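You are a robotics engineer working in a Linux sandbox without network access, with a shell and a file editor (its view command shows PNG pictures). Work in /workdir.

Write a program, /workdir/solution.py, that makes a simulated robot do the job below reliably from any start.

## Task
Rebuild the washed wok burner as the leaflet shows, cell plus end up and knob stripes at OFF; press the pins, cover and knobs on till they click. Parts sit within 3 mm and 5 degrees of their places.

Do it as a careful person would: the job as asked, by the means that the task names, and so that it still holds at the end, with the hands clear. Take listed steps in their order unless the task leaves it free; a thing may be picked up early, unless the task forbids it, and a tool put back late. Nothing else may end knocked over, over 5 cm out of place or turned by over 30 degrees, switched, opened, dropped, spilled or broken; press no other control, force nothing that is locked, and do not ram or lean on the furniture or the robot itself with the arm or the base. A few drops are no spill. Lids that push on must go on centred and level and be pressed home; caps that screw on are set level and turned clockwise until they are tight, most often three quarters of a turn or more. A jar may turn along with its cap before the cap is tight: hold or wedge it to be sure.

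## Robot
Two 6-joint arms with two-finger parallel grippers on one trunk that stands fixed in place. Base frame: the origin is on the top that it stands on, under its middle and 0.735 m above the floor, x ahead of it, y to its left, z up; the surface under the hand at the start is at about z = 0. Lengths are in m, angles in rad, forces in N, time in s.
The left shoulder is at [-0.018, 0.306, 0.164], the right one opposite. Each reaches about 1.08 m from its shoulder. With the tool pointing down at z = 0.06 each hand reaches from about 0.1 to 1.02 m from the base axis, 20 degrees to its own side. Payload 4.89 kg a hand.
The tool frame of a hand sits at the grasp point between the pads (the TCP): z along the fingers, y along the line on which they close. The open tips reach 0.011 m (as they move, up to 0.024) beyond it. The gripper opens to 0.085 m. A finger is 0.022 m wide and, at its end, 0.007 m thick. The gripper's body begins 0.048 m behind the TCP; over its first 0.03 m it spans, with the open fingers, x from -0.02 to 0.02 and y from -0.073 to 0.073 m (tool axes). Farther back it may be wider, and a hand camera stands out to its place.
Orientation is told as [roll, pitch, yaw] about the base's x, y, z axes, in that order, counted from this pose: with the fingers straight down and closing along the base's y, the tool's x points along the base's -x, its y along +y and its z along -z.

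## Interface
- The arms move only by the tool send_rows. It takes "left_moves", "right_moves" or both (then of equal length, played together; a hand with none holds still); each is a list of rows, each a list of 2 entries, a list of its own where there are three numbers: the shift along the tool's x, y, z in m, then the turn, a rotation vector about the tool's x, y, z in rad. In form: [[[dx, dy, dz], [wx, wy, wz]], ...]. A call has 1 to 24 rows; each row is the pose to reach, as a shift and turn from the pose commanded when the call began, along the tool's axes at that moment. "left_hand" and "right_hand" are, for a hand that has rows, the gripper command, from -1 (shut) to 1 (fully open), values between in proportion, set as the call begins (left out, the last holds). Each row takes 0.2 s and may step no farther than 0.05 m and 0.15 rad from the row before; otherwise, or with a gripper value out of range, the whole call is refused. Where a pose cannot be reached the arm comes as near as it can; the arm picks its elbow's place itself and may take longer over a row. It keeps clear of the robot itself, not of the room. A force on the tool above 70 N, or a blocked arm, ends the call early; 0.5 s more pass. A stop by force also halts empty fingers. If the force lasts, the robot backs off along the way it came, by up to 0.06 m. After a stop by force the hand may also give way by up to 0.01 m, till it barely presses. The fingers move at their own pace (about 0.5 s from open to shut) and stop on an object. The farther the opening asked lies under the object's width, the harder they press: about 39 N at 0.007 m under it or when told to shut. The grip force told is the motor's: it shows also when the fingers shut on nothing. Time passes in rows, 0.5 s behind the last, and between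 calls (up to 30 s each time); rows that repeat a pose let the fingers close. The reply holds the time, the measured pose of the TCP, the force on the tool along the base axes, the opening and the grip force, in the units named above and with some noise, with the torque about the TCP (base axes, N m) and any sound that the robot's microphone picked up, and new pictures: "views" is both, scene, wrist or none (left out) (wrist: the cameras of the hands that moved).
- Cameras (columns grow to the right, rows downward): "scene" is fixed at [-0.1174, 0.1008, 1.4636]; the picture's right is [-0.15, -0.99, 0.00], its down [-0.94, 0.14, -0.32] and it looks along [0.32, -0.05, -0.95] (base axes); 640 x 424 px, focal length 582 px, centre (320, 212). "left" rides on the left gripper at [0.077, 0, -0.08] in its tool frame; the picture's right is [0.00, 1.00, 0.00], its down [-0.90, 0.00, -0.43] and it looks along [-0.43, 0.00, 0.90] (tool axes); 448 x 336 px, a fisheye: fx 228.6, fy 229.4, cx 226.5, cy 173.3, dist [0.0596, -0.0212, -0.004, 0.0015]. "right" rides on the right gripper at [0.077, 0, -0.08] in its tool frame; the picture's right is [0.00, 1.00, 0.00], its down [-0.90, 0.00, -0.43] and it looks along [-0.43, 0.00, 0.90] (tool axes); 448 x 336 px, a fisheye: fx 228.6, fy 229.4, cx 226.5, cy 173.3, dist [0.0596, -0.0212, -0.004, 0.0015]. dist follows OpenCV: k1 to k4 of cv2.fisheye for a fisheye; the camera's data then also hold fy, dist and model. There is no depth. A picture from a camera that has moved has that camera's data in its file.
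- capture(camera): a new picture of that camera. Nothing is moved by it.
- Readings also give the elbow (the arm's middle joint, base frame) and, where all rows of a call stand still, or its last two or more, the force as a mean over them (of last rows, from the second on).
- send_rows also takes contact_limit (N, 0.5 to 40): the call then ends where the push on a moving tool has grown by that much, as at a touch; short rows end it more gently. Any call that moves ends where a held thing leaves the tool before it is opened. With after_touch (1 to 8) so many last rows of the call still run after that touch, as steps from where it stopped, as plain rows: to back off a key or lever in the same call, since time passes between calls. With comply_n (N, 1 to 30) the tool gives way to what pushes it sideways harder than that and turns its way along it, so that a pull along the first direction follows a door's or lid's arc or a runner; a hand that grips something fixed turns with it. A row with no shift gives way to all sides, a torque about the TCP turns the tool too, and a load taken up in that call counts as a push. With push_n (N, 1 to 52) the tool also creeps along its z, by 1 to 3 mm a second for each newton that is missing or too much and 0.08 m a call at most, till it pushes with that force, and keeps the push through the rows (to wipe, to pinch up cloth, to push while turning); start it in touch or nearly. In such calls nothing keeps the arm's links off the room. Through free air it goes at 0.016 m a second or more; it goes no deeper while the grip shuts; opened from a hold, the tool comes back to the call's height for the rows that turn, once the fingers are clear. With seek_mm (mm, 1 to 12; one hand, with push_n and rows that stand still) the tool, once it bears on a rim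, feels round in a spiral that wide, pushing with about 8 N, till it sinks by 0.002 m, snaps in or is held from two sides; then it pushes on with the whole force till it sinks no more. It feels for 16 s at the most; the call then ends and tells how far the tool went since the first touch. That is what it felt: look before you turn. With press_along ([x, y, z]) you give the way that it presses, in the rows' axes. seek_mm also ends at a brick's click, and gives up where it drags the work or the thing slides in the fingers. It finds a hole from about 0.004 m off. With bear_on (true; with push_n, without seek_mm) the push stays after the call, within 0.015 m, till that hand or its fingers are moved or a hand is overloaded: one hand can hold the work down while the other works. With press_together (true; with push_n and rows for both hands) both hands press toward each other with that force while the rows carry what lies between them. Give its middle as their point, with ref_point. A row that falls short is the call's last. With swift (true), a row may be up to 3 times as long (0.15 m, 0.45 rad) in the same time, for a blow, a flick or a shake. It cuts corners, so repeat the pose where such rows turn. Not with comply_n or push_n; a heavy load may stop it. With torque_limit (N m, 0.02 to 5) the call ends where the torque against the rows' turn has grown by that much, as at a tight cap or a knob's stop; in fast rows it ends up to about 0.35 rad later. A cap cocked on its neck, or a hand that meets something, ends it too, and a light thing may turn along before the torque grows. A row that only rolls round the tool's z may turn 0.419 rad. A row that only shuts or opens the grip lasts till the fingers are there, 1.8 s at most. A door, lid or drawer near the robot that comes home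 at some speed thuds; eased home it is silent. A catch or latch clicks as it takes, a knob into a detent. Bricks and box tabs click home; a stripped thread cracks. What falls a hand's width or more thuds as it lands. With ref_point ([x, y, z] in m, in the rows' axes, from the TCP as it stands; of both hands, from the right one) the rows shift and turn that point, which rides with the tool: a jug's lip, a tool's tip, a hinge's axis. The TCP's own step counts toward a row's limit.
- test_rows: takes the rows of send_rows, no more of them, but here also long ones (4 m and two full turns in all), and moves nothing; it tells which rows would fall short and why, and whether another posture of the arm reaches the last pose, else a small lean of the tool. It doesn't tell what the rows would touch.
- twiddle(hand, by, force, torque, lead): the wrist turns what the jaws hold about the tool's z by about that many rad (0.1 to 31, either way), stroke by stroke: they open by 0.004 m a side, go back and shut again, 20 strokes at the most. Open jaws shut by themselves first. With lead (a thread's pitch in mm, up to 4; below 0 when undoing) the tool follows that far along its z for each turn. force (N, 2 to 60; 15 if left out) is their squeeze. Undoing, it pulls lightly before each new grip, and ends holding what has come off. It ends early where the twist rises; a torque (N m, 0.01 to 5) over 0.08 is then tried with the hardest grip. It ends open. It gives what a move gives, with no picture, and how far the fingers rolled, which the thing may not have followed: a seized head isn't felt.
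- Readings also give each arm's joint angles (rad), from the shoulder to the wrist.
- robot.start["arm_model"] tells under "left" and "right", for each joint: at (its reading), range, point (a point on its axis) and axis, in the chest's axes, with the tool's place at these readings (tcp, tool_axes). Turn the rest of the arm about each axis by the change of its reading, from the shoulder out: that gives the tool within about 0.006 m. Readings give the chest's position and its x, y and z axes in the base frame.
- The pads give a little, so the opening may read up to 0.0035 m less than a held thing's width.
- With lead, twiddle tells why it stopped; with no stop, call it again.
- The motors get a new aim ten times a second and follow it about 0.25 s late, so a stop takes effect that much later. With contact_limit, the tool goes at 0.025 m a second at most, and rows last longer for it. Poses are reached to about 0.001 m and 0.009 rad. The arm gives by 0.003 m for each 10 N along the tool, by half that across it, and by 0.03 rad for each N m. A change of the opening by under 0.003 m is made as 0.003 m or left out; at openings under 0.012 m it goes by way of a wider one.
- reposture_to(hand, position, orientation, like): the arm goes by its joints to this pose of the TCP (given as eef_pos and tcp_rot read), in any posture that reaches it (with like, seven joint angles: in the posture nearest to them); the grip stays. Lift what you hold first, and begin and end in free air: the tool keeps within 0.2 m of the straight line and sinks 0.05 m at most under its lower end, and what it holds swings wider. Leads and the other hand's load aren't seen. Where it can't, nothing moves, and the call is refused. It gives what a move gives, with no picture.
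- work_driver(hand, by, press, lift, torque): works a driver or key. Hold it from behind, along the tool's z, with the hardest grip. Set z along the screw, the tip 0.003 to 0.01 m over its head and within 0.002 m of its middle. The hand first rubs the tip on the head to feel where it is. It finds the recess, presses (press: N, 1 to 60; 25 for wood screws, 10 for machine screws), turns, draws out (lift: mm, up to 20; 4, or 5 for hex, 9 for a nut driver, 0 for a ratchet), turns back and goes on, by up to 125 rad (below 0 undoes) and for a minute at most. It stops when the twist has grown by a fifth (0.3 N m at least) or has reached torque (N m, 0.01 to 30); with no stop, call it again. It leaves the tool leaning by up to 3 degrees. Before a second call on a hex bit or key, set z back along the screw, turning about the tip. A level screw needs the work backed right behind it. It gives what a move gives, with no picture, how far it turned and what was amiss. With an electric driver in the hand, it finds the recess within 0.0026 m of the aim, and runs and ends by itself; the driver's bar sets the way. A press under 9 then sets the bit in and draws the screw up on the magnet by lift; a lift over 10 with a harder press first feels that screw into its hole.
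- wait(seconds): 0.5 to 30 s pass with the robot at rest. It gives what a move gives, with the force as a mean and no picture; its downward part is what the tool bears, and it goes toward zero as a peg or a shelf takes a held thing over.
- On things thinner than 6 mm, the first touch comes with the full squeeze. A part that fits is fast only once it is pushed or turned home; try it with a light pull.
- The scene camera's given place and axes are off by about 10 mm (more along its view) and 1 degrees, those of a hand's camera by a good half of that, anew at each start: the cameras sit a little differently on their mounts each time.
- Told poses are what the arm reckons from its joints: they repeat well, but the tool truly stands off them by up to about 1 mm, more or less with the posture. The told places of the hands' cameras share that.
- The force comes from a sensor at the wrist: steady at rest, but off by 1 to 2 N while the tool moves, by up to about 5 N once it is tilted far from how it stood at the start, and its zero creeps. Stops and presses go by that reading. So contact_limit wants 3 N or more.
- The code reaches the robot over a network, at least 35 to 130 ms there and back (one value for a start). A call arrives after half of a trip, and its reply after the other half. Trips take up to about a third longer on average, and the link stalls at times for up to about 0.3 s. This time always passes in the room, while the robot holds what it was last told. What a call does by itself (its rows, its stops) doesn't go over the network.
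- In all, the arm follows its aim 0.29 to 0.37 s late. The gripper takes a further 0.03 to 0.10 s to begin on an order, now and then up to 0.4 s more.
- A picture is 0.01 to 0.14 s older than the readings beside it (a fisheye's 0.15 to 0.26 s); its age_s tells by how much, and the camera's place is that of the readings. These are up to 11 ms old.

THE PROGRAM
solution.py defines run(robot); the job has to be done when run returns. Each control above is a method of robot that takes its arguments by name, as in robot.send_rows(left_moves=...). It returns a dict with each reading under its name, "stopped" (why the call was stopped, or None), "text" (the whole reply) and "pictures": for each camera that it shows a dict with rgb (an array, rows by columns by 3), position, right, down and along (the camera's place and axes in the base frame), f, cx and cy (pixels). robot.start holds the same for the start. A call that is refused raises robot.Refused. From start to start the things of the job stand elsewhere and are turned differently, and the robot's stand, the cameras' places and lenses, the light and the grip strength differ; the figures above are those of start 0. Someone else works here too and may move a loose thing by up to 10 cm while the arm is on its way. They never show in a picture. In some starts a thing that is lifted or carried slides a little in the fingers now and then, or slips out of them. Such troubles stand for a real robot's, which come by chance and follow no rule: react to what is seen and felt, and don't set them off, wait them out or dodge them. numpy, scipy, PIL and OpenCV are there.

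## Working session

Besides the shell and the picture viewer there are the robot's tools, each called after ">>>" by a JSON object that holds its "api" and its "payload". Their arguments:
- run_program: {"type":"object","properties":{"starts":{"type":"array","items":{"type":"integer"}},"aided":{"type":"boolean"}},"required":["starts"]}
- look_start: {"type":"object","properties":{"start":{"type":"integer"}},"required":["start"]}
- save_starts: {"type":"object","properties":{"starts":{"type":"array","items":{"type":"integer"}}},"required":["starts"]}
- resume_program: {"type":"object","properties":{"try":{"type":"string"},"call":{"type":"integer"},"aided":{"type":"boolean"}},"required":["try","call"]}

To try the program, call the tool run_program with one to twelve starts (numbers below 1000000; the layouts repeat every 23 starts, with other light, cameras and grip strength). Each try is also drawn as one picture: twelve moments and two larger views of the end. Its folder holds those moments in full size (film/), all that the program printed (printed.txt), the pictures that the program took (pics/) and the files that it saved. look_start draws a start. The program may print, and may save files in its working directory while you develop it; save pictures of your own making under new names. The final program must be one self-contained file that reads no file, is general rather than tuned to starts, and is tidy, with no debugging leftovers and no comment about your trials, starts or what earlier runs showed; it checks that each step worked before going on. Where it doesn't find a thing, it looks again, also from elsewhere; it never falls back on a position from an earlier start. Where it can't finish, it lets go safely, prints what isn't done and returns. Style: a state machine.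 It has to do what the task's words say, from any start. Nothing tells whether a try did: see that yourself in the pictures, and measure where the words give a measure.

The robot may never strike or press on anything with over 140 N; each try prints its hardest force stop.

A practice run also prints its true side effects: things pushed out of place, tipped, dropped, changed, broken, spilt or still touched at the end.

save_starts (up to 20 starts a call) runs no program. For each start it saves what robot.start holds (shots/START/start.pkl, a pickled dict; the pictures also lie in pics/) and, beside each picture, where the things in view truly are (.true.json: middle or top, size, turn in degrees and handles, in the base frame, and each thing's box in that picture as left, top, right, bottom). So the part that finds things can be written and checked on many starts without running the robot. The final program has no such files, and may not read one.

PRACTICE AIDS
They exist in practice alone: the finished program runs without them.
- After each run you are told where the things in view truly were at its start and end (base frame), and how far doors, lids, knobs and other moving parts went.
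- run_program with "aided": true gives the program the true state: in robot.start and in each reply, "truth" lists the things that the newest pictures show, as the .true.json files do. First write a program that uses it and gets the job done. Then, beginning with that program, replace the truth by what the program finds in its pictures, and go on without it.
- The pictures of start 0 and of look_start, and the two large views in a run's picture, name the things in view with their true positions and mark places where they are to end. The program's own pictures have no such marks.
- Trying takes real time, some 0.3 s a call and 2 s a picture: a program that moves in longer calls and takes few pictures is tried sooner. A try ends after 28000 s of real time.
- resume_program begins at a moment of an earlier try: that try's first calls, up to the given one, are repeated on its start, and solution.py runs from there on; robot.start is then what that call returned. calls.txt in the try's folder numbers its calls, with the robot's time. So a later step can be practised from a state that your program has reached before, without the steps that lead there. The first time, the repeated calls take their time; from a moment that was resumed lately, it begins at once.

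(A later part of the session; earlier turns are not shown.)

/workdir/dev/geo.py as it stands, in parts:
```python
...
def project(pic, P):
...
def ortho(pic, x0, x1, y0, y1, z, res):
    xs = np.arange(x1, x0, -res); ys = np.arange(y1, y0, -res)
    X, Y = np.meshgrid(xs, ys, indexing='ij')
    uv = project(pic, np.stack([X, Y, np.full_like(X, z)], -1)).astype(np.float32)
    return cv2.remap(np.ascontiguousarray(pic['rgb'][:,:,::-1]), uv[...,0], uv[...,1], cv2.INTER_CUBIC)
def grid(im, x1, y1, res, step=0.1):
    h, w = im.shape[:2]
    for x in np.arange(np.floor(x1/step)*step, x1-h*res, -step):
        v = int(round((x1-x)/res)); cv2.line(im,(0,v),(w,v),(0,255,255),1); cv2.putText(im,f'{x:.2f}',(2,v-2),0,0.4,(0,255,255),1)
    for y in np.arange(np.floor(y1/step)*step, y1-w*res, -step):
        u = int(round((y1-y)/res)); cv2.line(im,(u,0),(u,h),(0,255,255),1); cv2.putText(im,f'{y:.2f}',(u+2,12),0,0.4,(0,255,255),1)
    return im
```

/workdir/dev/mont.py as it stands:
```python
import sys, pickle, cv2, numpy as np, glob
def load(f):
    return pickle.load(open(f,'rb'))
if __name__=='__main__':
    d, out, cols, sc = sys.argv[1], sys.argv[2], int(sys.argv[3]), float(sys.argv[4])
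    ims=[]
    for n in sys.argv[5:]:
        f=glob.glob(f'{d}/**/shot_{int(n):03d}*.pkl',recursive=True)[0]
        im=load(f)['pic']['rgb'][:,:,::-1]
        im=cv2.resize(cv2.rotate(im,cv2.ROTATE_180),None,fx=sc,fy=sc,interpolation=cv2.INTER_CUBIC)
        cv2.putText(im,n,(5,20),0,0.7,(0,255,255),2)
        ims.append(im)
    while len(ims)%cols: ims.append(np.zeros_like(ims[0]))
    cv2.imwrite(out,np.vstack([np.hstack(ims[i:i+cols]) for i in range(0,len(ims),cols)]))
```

View /workdir/pics/a.png

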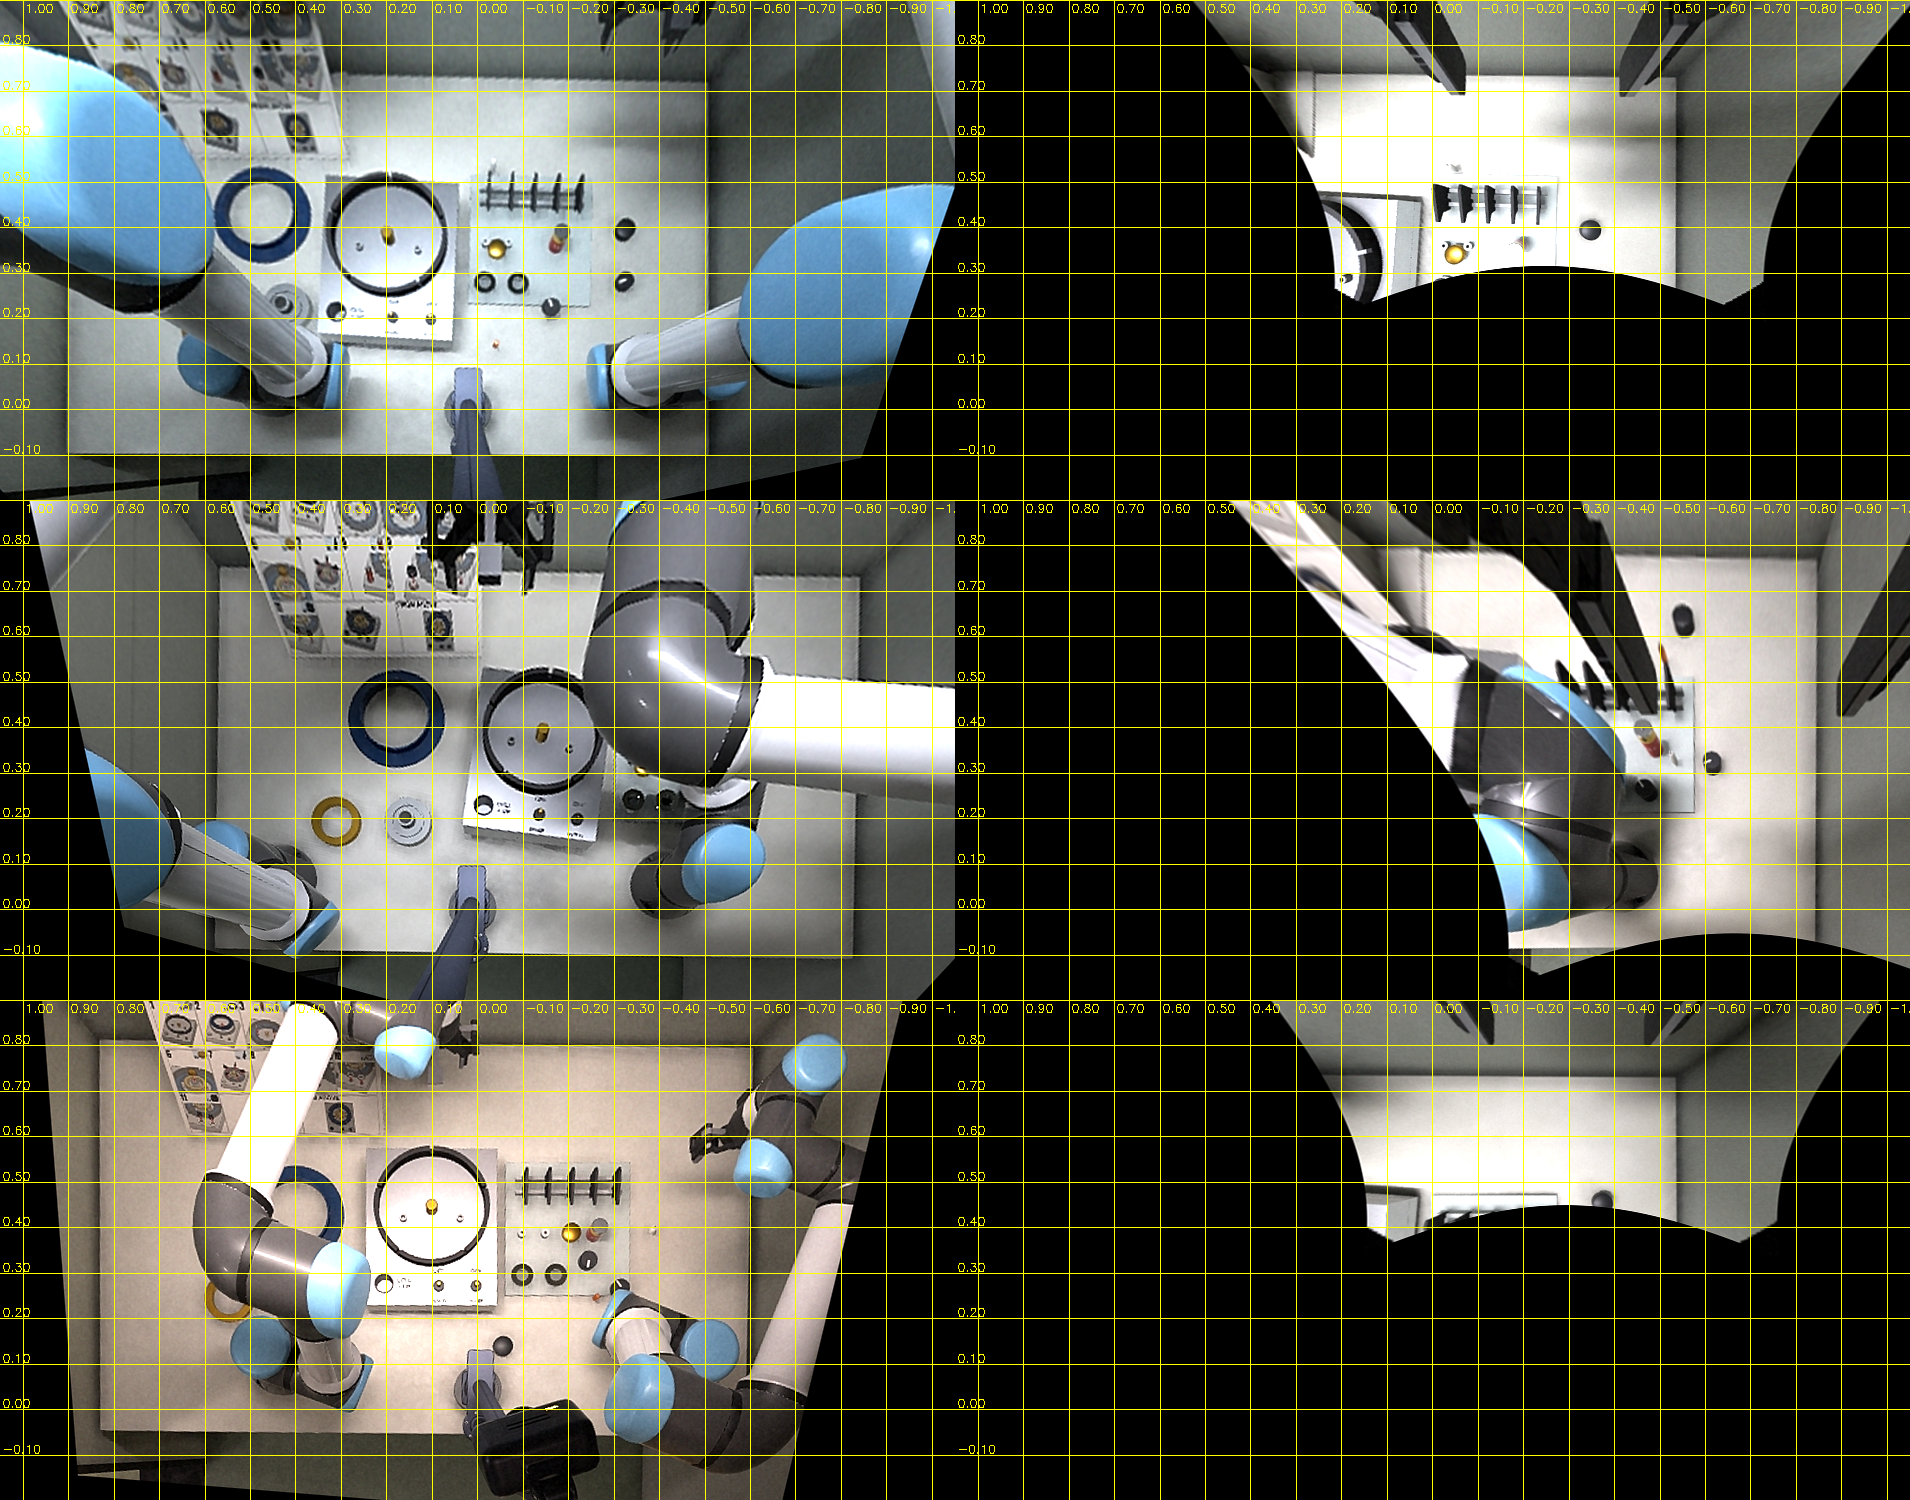

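View /workdir/runs/006_start1/film.png

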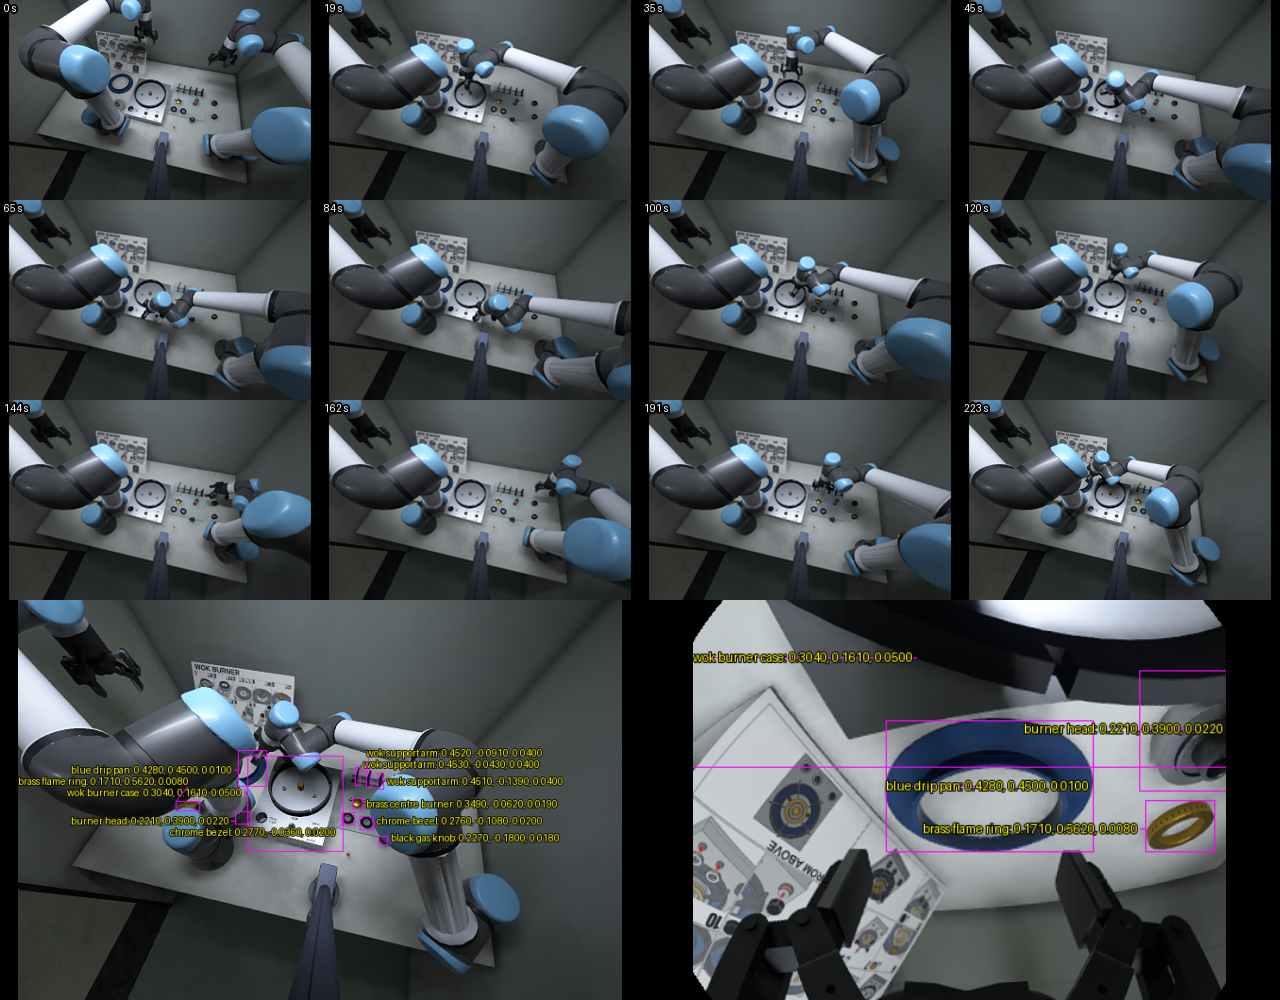

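```bash
cd /workdir; head -22 runs/006_start1/printed.txt | cut -c1-150; python3 dev/mont.py runs/006_start1 pics/a.png 2 2 9 11 13 15; python3 dev/mont.py runs/006_start1 pics/b.png 2 2 17 19 23 25;  python3 dev/mont.py runs/006_start1 pics/c.png 2 2 26 27 28 31; python3 dev/mont.py runs/006_start1 pics/d.png 2 2 32 34 38 39
```

```text
1 [0.34, 0.16, 0.06] 0 0
2 [0.34, 0.16, 0.06] 0.8 0
3 [0.34, 0.16, 0.06] 1.6 0
4 [0.34, 0.16, 0.06] -0.8 0
5 [0.34, 0.16, 0.06] -1.5 0
6 [0.34, 0.16, 0.06] 0 0.4
7 [0.34, 0.16, 0.06] 1.2 0.4
8 [0.34, 0.16, 0.06] 0.5 -0.4
9 [0.34, 0.16, 0.06] 1.5 -0.4
10 [0.19, 0.14, 0.07] 0 0
11 [0.19, 0.14, 0.07] 1.57 0
12 [0.19, 0.14, 0.07] 1.2 -0.4
13 [0.19, 0.14, 0.07] 0.6 0.3
14 [0.19, 0.07, 0.07] 0 0
15 [0.19, 0.07, 0.07] 1.57 0
16 [0.19, 0.07, 0.07] 1.2 -0.4
17 [0.19, 0.07, 0.07] 0.6 0.3
skip [0.195, 0.26, 0.07] 0 0 right hand would fall short: row 2, 3 (row 2: the arm would meet the other arm; short by 0.082 m and 0.314 rad; no clear 
skip [0.195, 0.26, 0.07] 1.57 0 right hand would fall short: row 2, 3 (row 2: the arm would meet the other arm; short by 0.077 m and 0.419 rad; no cle
skip [0.195, 0.26, 0.07] 1.2 -0.4 right hand would fall short: row 2, 3 (row 2: the arm would meet the other arm; short by 0.041 m and 0.209 rad; no c
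skip [0.195, 0.26, 0.07] 0.6 0.3 right hand would fall short: row 2, 3 (row 2: the arm would meet the other arm; short by 0.101 m and 0.0 rad; no clea
18 [0.32, 0.1, 0.06] 0 0
```

View /workdir/pics/a.png

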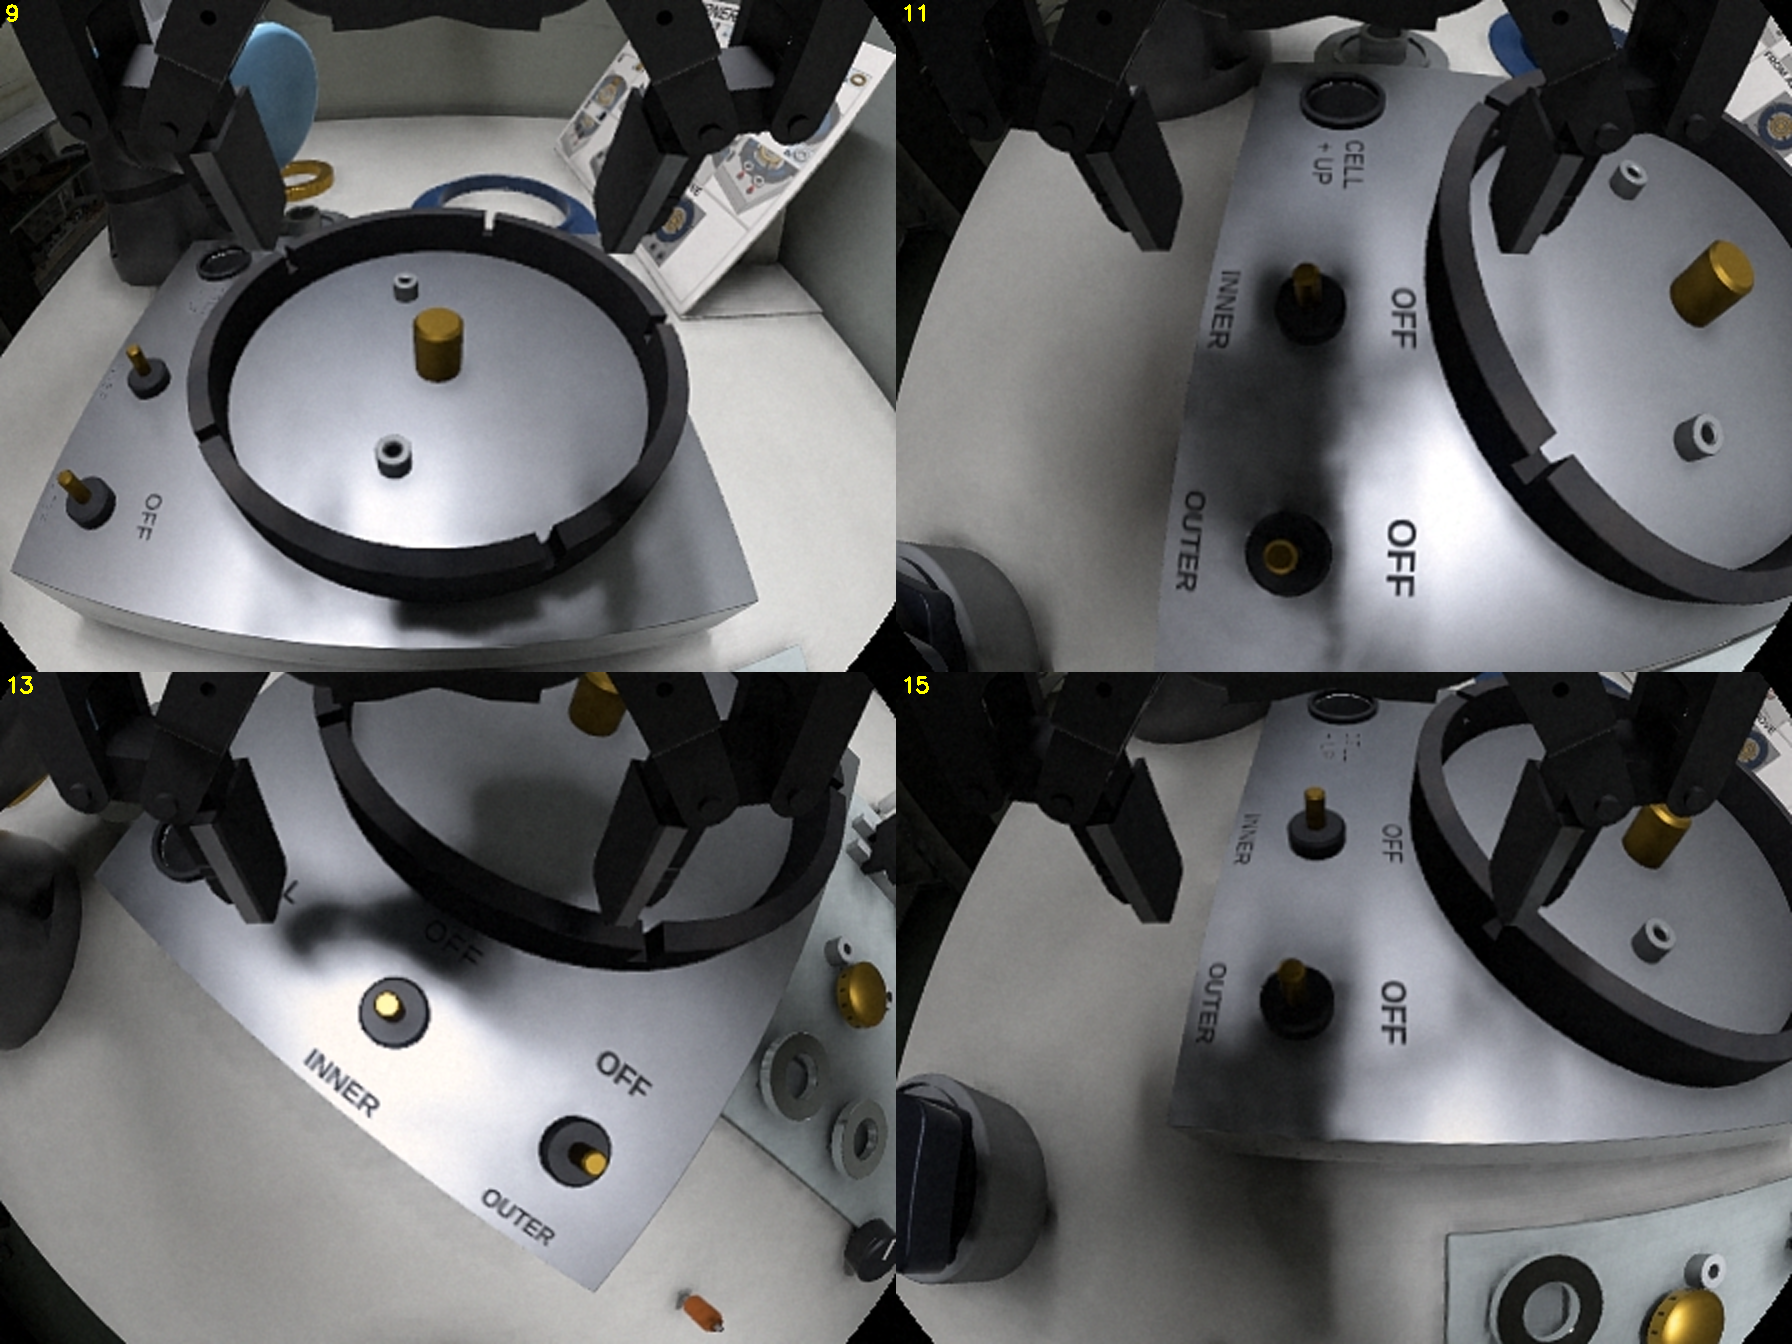

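View /workdir/pics/c.png

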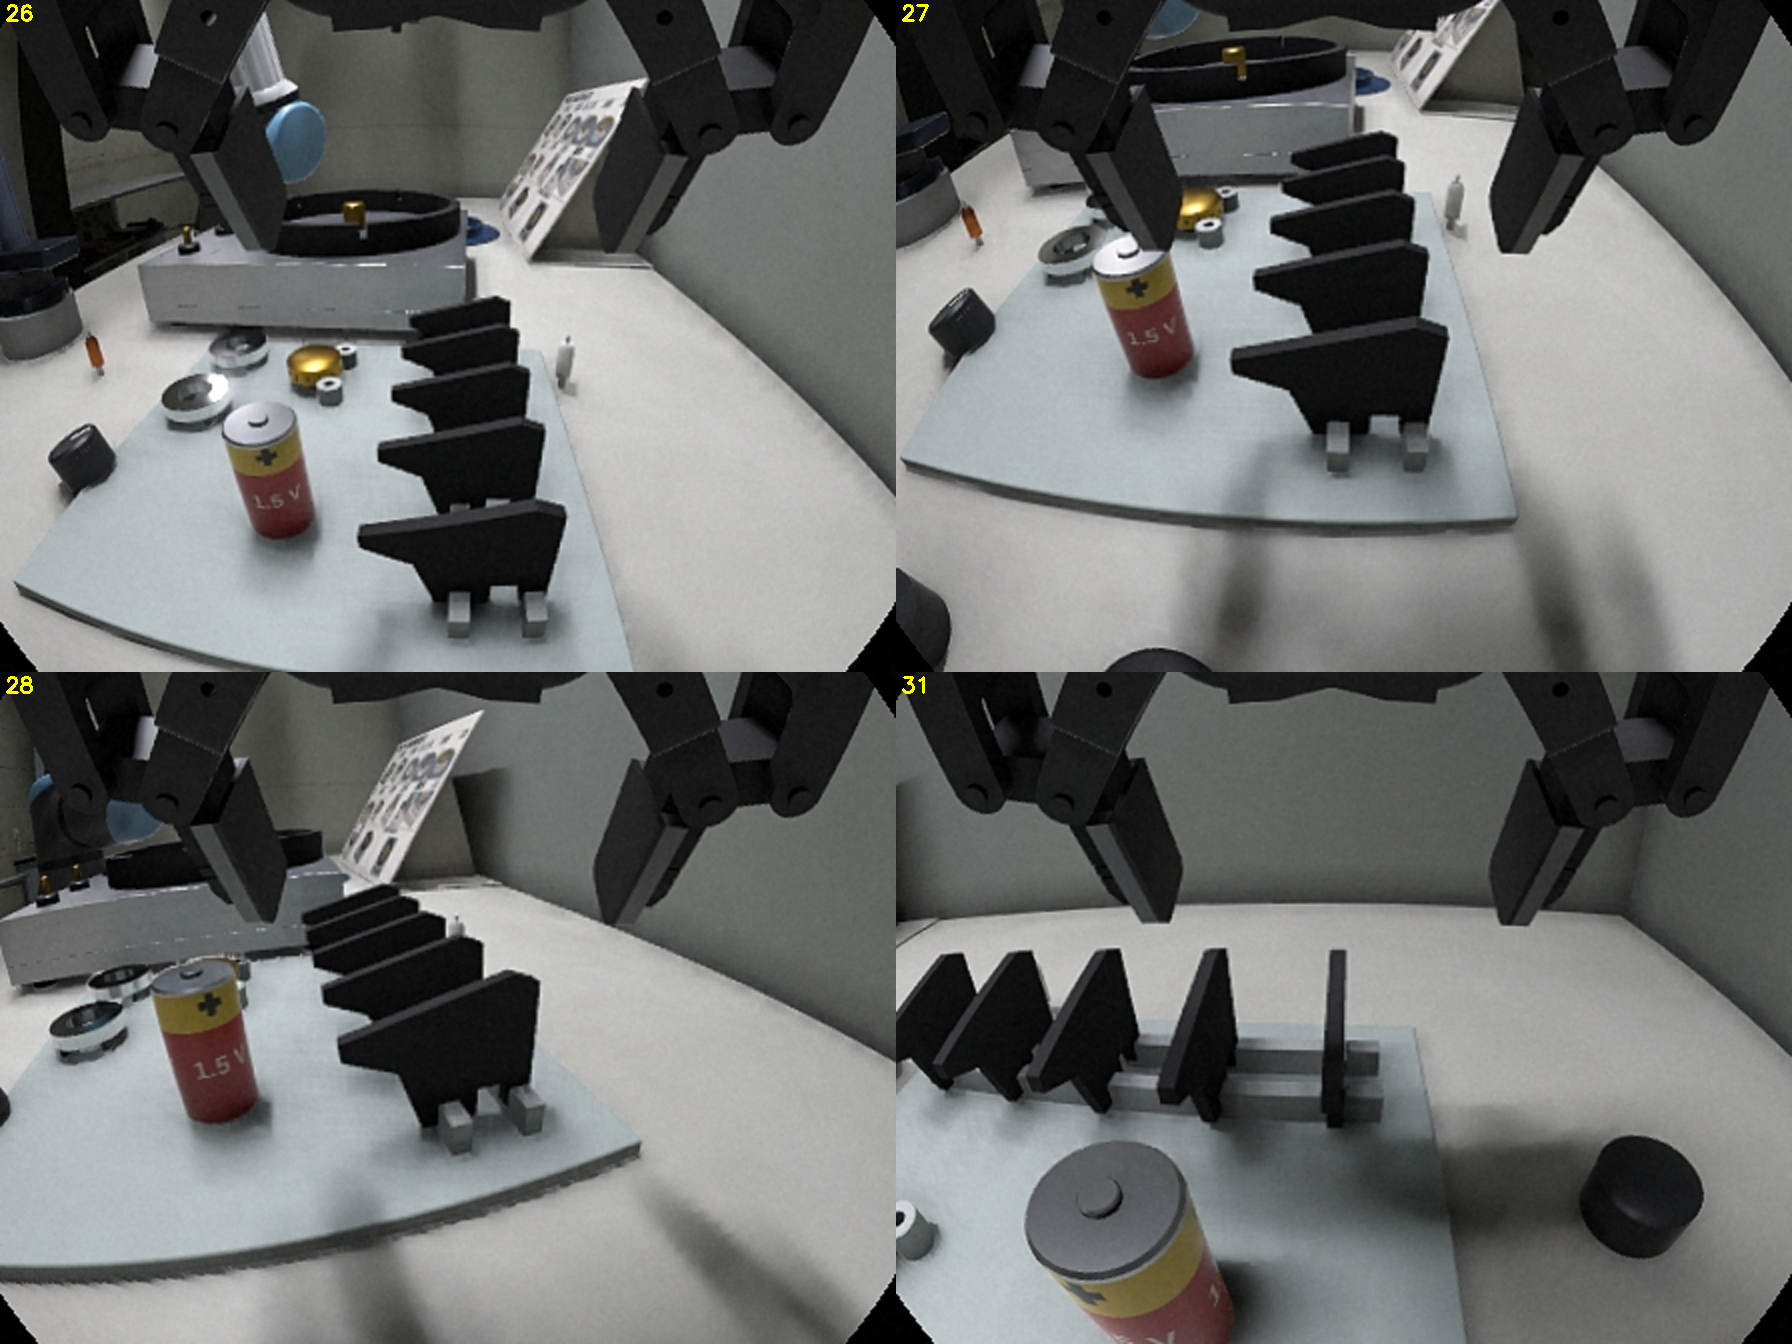

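View /workdir/pics/d.png

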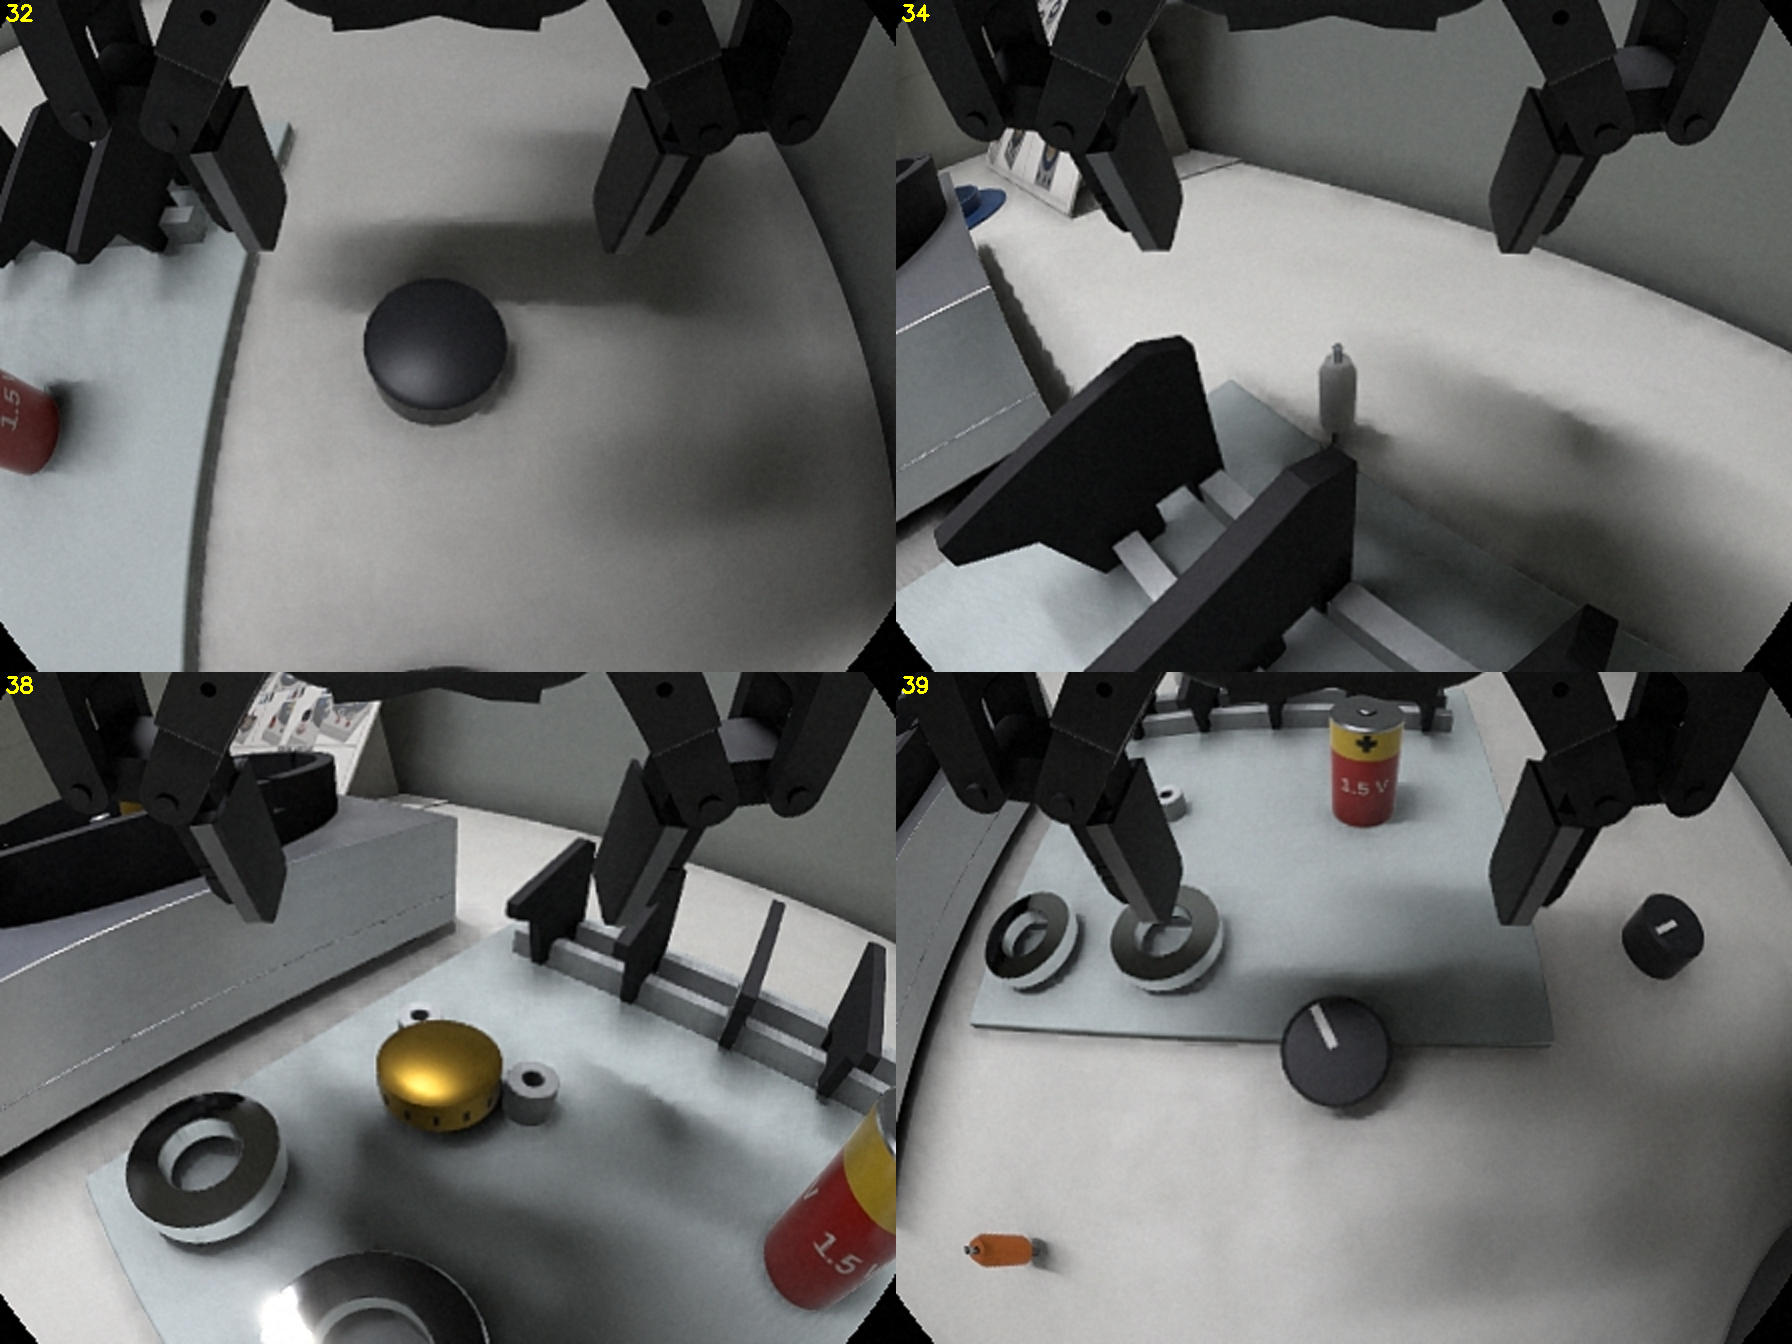

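```bash
cd /workdir; python3 - <<'EOF'
import sys; sys.path.insert(0,'dev')
from geo import *
ims=[]
for n in (1,3,5):
  d=pickle.load(open(f'runs/006_start1/shot_{n:03d}.pkl','rb'))
  p,R=d['pose']; pic=d['pic']
  print(R.T@(pic['position']-p), R.T@pic['right'],R.T@pic['down'],R.T@pic['along'])
for z in (0.07,0.095):
  for n in (1,3):
    d=pickle.load(open(f'runs/006_start1/shot_{n:03d}.pkl','rb'))
    im=ortho(d['pic'],0.13,0.50,0.0,0.32,z,0.0005)
    ims.append(grid(im,0.5,0.32,0.0005,0.05))
cv2.imwrite('pics/a.png',np.vstack([np.hstack(ims[i:i+2]) for i in (0,2)]))
EOF
```

```text
[ 0.0766  0.     -0.0799] [-6.e-04  1.e+00 -9.e-04] [-9.017e-01 -8.000e-04 -4.323e-01] [-4.323e-01  5.000e-04  9.017e-01]
[ 0.07680606 -0.00039056 -0.07976526] [-8.01631589e-04  9.99972551e-01  2.29434420e-03] [-9.02550621e-01  2.24574243e-04 -4.30528763e-01] [-0.43047879 -0.00246648  0.90260566]
[ 0.07699811  0.00047875 -0.07996682] [-8.58815512e-05  9.99980697e-01 -9.99307846e-04] [-9.03095504e-01 -4.22062630e-04 -4.29392446e-01] [-4.29379618e-01  8.46394975e-04  9.03199578e-01]
```

View /workdir/pics/a.png

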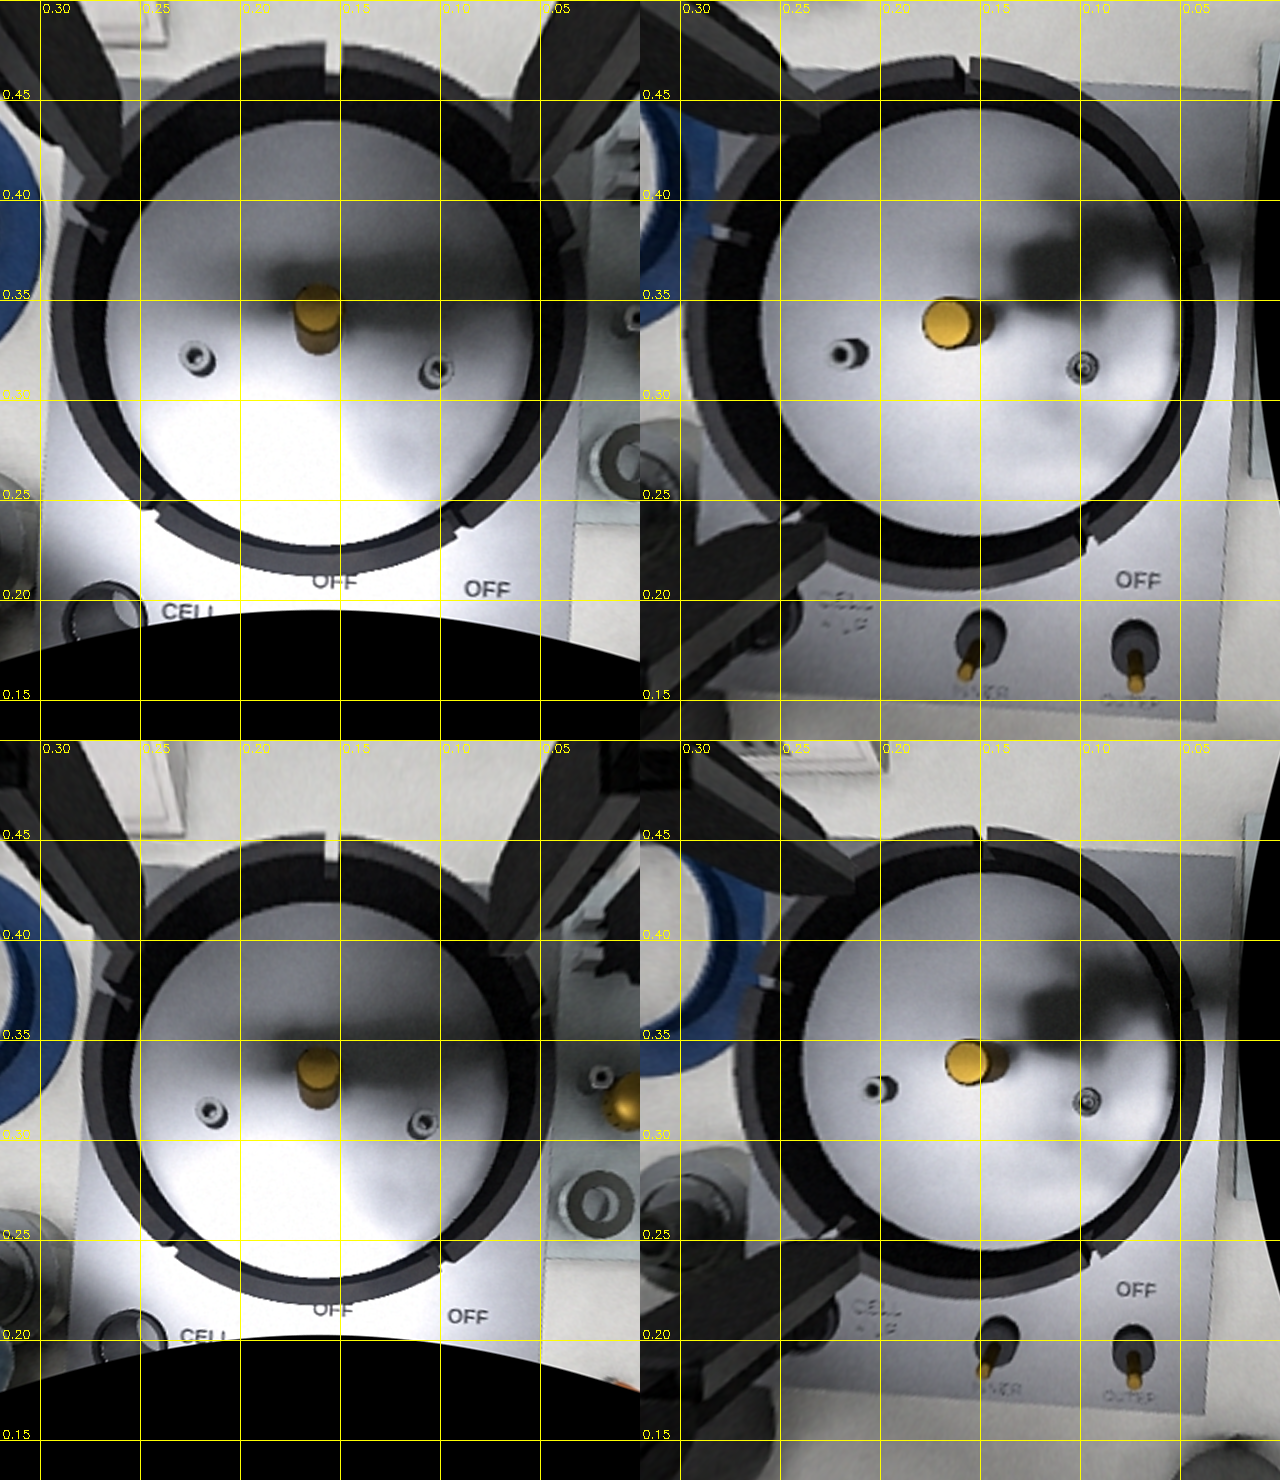

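```bash
cd /workdir; cat > dev/fit.py <<'EOF'
import numpy as np, cv2, pickle
from scipy.spatial.transform import Rotation as Rot
from scipy.optimize import least_squares
from scipy.ndimage import map_coordinates
from geo import project, ortho, grid
def corrected(pic, c):
    A = np.stack([pic['right'], pic['down'], pic['along']], 1)
    U,_,Vt=np.linalg.svd(A); A=U@Vt
    B = A @ Rot.from_rotvec(c[3:6]).as_matrix()
    q = dict(pic); q['position'] = pic['position'] + A @ c[:3]
    q['right'], q['down'], q['along'] = B.T
    if len(c) > 6:
        q['f'] = pic['f']*(1+c[6]); q['fy'] = pic['fy']*(1+c[6])
    return q
def circle(cx, cy, z, r, n=60, a0=0, a1=2*np.pi):
    a = np.linspace(a0, a1, n, endpoint=False)
    return np.stack([cx+r*np.cos(a), cy+r*np.sin(a), np.full(n, z)], 1), np.stack([-np.sin(a), np.cos(a), 0*a], 1)
def line(p, q, n=10):
    p, q = np.array(p, float), np.array(q, float); t = ((np.arange(n)+.5)/n)[:, None]
    return p+(q-p)*t, np.tile((q-p)/np.linalg.norm(q-p), (n, 1))
def search(img, uv, nrm, half):
    t = np.arange(-half-1, half+1.01, 0.5)
    P = uv[:, None]+nrm[:, None]*t[None, :, None]
    V = cv2.remap(img, P[..., 0].astype(np.float32), P[..., 1].astype(np.float32), cv2.INTER_LINEAR)
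    G = np.linalg.norm(V[:, 2:]-V[:, :-2], axis=2); tt = t[1:-1]
    k = np.clip(np.argmax(G*np.exp(-(tt/(half*1.5))**2), 1), 1, len(tt)-2); i = np.arange(len(uv))
    a, b, c = G[i, k-1], G[i, k], G[i, k+1]
    ok = (b >= a) & (b >= c)
    d = np.where(ok, 0.5*(a-c)/np.minimum(a-2*b+c, -1e-6), 0)
    return tt[k]+0.5*d, np.where(ok, b, 0)
def finger_mask(pics):
    m = np.max([p['rgb'].max(2) for p in pics], 0) < 95
    m = cv2.morphologyEx(m.astype(np.uint8), cv2.MORPH_CLOSE, np.ones((9, 9)))
    return cv2.dilate(m, np.ones((9, 9))) > 0
def fit(pics, model, prm, free, halves=(6,4,3,2,2,1.5), cal=None, mask=None, fitcal=True, thr=8, nf=6):
    prm = dict(prm); cal = np.zeros(nf) if cal is None else np.array(cal)
    imgs = [cv2.GaussianBlur(p['rgb'].astype(np.float32), (0, 0), 0.6) for p in pics]
    for half in halves:
        obs = []
        for p, im in zip(pics, imgs):
            q = corrected(p, cal); P, T, vis = model(prm, q['position'])
            uv = project(q, P); d = project(q, P+1e-4*T)-uv; d /= np.linalg.norm(d, axis=1)[:, None]+1e-12
            n = np.stack([d[:, 1], -d[:, 0]], 1)
            ok = vis & (uv[:, 0] > 6) & (uv[:, 0] < 441) & (uv[:, 1] > 6) & (uv[:, 1] < 329) & (np.hypot(uv[:,0]-226,uv[:,1]-173)<250)
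            if mask is not None:
                ok &= ~mask[np.clip(uv[:, 1].astype(int), 0, 335), np.clip(uv[:, 0].astype(int), 0, 447)]
            s, g = search(im, uv, n, half); ok &= g > thr
            obs.append((ok, (uv+n*s[:, None])[ok], n[ok], q['position']))
        def res(x):
            pr = dict(prm); pr.update(zip(free, x)); c = x[len(free):] if fitcal else cal; out = []
            for p, (ok, t, n, eye) in zip(pics, obs):
                P = model(pr, eye)[0][ok]
                out.append(((project(corrected(p, c), P)-t)*n).sum(1))
            return np.concatenate(out)
        x0 = np.r_[[prm[k] for k in free], cal if fitcal else []]
        r = least_squares(res, x0, loss='cauchy', f_scale=max(0.3, half/4), x_scale=1e-3, max_nfev=8)
        prm.update(zip(free, r.x))
        if fitcal: cal = r.x[len(free):]
        print('half', half, 'n', len(r.fun), 'med', np.median(np.abs(r.fun)).round(3))
    return prm, cal
def overlay(pic, P, sc=3, col=(0,255,0)):
    im = cv2.resize(np.ascontiguousarray(pic['rgb'][:, :, ::-1]), None, fx=sc, fy=sc, interpolation=cv2.INTER_CUBIC)
    im = (255*(im/255.)**0.7).astype(np.uint8)
    for u, v in (project(pic, P)+0.5)*sc-0.5:
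        if abs(u)<1e4 and abs(v)<1e4: cv2.circle(im, (int(round(u)), int(round(v))), 1, col, -1)
    return cv2.rotate(im, cv2.ROTATE_180)
def shots(run, ns):
    import glob
    return [pickle.load(open(glob.glob(f'/workdir/runs/{run}/shot_{n:03d}*.pkl')[0], 'rb'))['pic'] for n in ns]
EOF
cat > dev/case_fit.py <<'EOF'
from fit import *
def model(m, eye):
    c, s = np.cos(m['a']), np.sin(m['a']); R = np.array([[c,-s,0],[s,c,0],[0,0,1]]); o = np.array([m['x'], m['y'], 0])
    e = R.T@(eye-o); out = []
    def add(PT, vis=None):
        P, T = PT; out.append((P, T, np.ones(len(P), bool) if vis is None else vis))
    def facing(PT, cx, cy, sign, margin=0.0):
        P = PT[0]; n = P[:, :2]-[cx, cy]; n /= np.linalg.norm(n, axis=1)[:, None]
        return sign*((e[:2]-P[:, :2])*n).sum(1) > margin
    def clear(PT):
        P = PT[0]; t = ((m['zr']-P[:,2])/(e[2]-P[:,2]))[:,None]; Q = P+(e-P)*t
        r0 = np.hypot(P[:,0],P[:,1]); r1 = np.hypot(Q[:,0],Q[:,1])
        return ((r0<0.11)&(r1<0.105))|((r0>0.11)&(r1>0.125))|(P[:,2]>m['zr']-0.002)
    add(circle(0,0,m['zr'],m['ro'],120)); add(circle(0,0,m['zr'],m['ri'],120))
    C = circle(0,0,m['zd'],m['ri'],120); add(C, facing(C,0,0,-1,0.03))
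    C = circle(0,0,m['zd'],m['ro'],120); add(C, facing(C,0,0,1,0.02))
    for k in range(5):
        a = k*2*np.pi/5+m['sa']; u = np.array([np.cos(a), np.sin(a), 0]); v = np.array([-u[1], u[0], 0])
        for sg in (-1, 1):
            add(line(u*(m['ri']+.001)+v*sg*m['sw']/2+[0,0,m['zr']], u*(m['ro']-.001)+v*sg*m['sw']/2+[0,0,m['zr']], 5))
            add(line(u*m['ri']+v*sg*m['sw']/2+[0,0,m['zr']-.001], u*m['ri']+v*sg*m['sw']/2+[0,0,m['zr']-.008], 3), np.full(3, (u*m['ri']-e)@u > 0.05))
    def cyl(x, y, z0, z1, r, n=20, foot=True):
        C = circle(x,y,z1,r,n); add(C, clear(C))
        if foot: C = circle(x,y,z0,r,n); add(C, facing(C,x,y,1,0.02)&clear(C))
    cyl(0,0,m['zd'],m['zp'],m['rp'],30)
    for k in ('l','r'):
        cyl(m['sx'+k], m['sy'+k], m['zd'], m['zs'], m['rs']); cyl(m['sx'+k], m['sy'+k], 0, m['zs'], m['rh'], 12, False)
    for k in ('1','2'):
        cyl(m['kx'+k], m['ky'+k], m['zd'], m['zb'], m['rb'], 30); cyl(m['kx'+k], m['ky'+k], 0, m['zk'], m['rk'], 14, False)
    cyl(m['cx'], m['cy'], m['zd'], m['zc'], m['rc'], 40); cyl(m['cx'], m['cy'], 0, m['zc'], m['rci'], 40, False)
    cs = [(m['xb'],m['w']),(m['xb'],-m['w']),(m['xf'],-m['w']),(m['xf'],m['w'])]
    for i in range(4):
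        L = line([*cs[i], m['zd']], [*cs[(i+1)%4], m['zd']], 30); add(L, clear(L))
    P, T, vis = [np.concatenate(x) for x in zip(*out)]
    return P@R.T+o, T@R.T, vis
prm = dict(x=0.338,y=0.159,a=-0.052,zr=0.098,zd=0.07,ri=0.107,ro=0.119,sa=0,sw=0.007,zp=0.098,rp=0.011,sxl=-0.016,syl=0.06,sxr=-0.016,syr=-0.06,zs=0.08,rs=0.0075,rh=0.003,
  kx1=-0.155,ky1=0,kx2=-0.155,ky2=-0.078,zb=0.078,rb=0.011,zk=0.098,rk=0.004,cx=-0.155,cy=0.095,zc=0.074,rc=0.021,rci=0.018,xb=0.125,xf=-0.195,w=0.135)
if __name__=='__main__':
    pics = shots('006_start1', range(1,26)); mask = finger_mask(shots('006_start1', range(1,40)))
    prm, cal = fit(pics[:9], model, prm, ['x','y','a','zr','zd','ri','ro'], halves=(10,8,6,4,3,2), mask=mask)
    print(cal.round(4), {k: round(v,4) for k,v in prm.items()})
    pickle.dump((prm,cal), open('/workdir/dev/c1.pkl','wb'))
    ims=[]
    for n in (2,8,10,12):
        q = corrected(pics[n], cal); P,T,vis = model(prm, q['position']); ims.append(overlay(q, P[vis], 2))
    cv2.imwrite('/workdir/pics/a.png', np.vstack([np.hstack(ims[:2]), np.hstack(ims[2:])]))
EOF
cd dev; time python3 case_fit.py
```

```text
half 10 n 5794 med 1.203
half 8 n 5603 med 0.72
half 6 n 5573 med 0.385
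half 4 n 5330 med 0.28
half 3 n 5136 med 0.252
half 2 n 4663 med 0.184
[-0.0013  0.0026 -0.0029 -0.0127  0.003  -0.0067] {'x': np.float64(0.3395), 'y': np.float64(0.1599), 'a': np.float64(-0.0495), 'zr': np.float64(0.1002), 'zd': np.float64(0.071), 'ri': np.float64(0.1085), 'ro': np.float64(0.1183), 'sa': 0, 'sw': 0.007, 'zp': 0.098, 'rp': 0.011, 'sxl': -0.016, 'syl': 0.06, 'sxr': -0.016, 'syr': -0.06, 'zs': 0.08, 'rs': 0.0075, 'rh': 0.003, 'kx1': -0.155, 'ky1': 0, 'kx2': -0.155, 'ky2': -0.078, 'zb': 0.078, 'rb': 0.011, 'zk': 0.098, 'rk': 0.004, 'cx': -0.155, 'cy': 0.095, 'zc': 0.074, 'rc': 0.021, 'rci': 0.018, 'xb': 0.125, 'xf': -0.195, 'w': 0.135}
real	0m7.726s
user	0m10.500s
sys	0m0.209s
```

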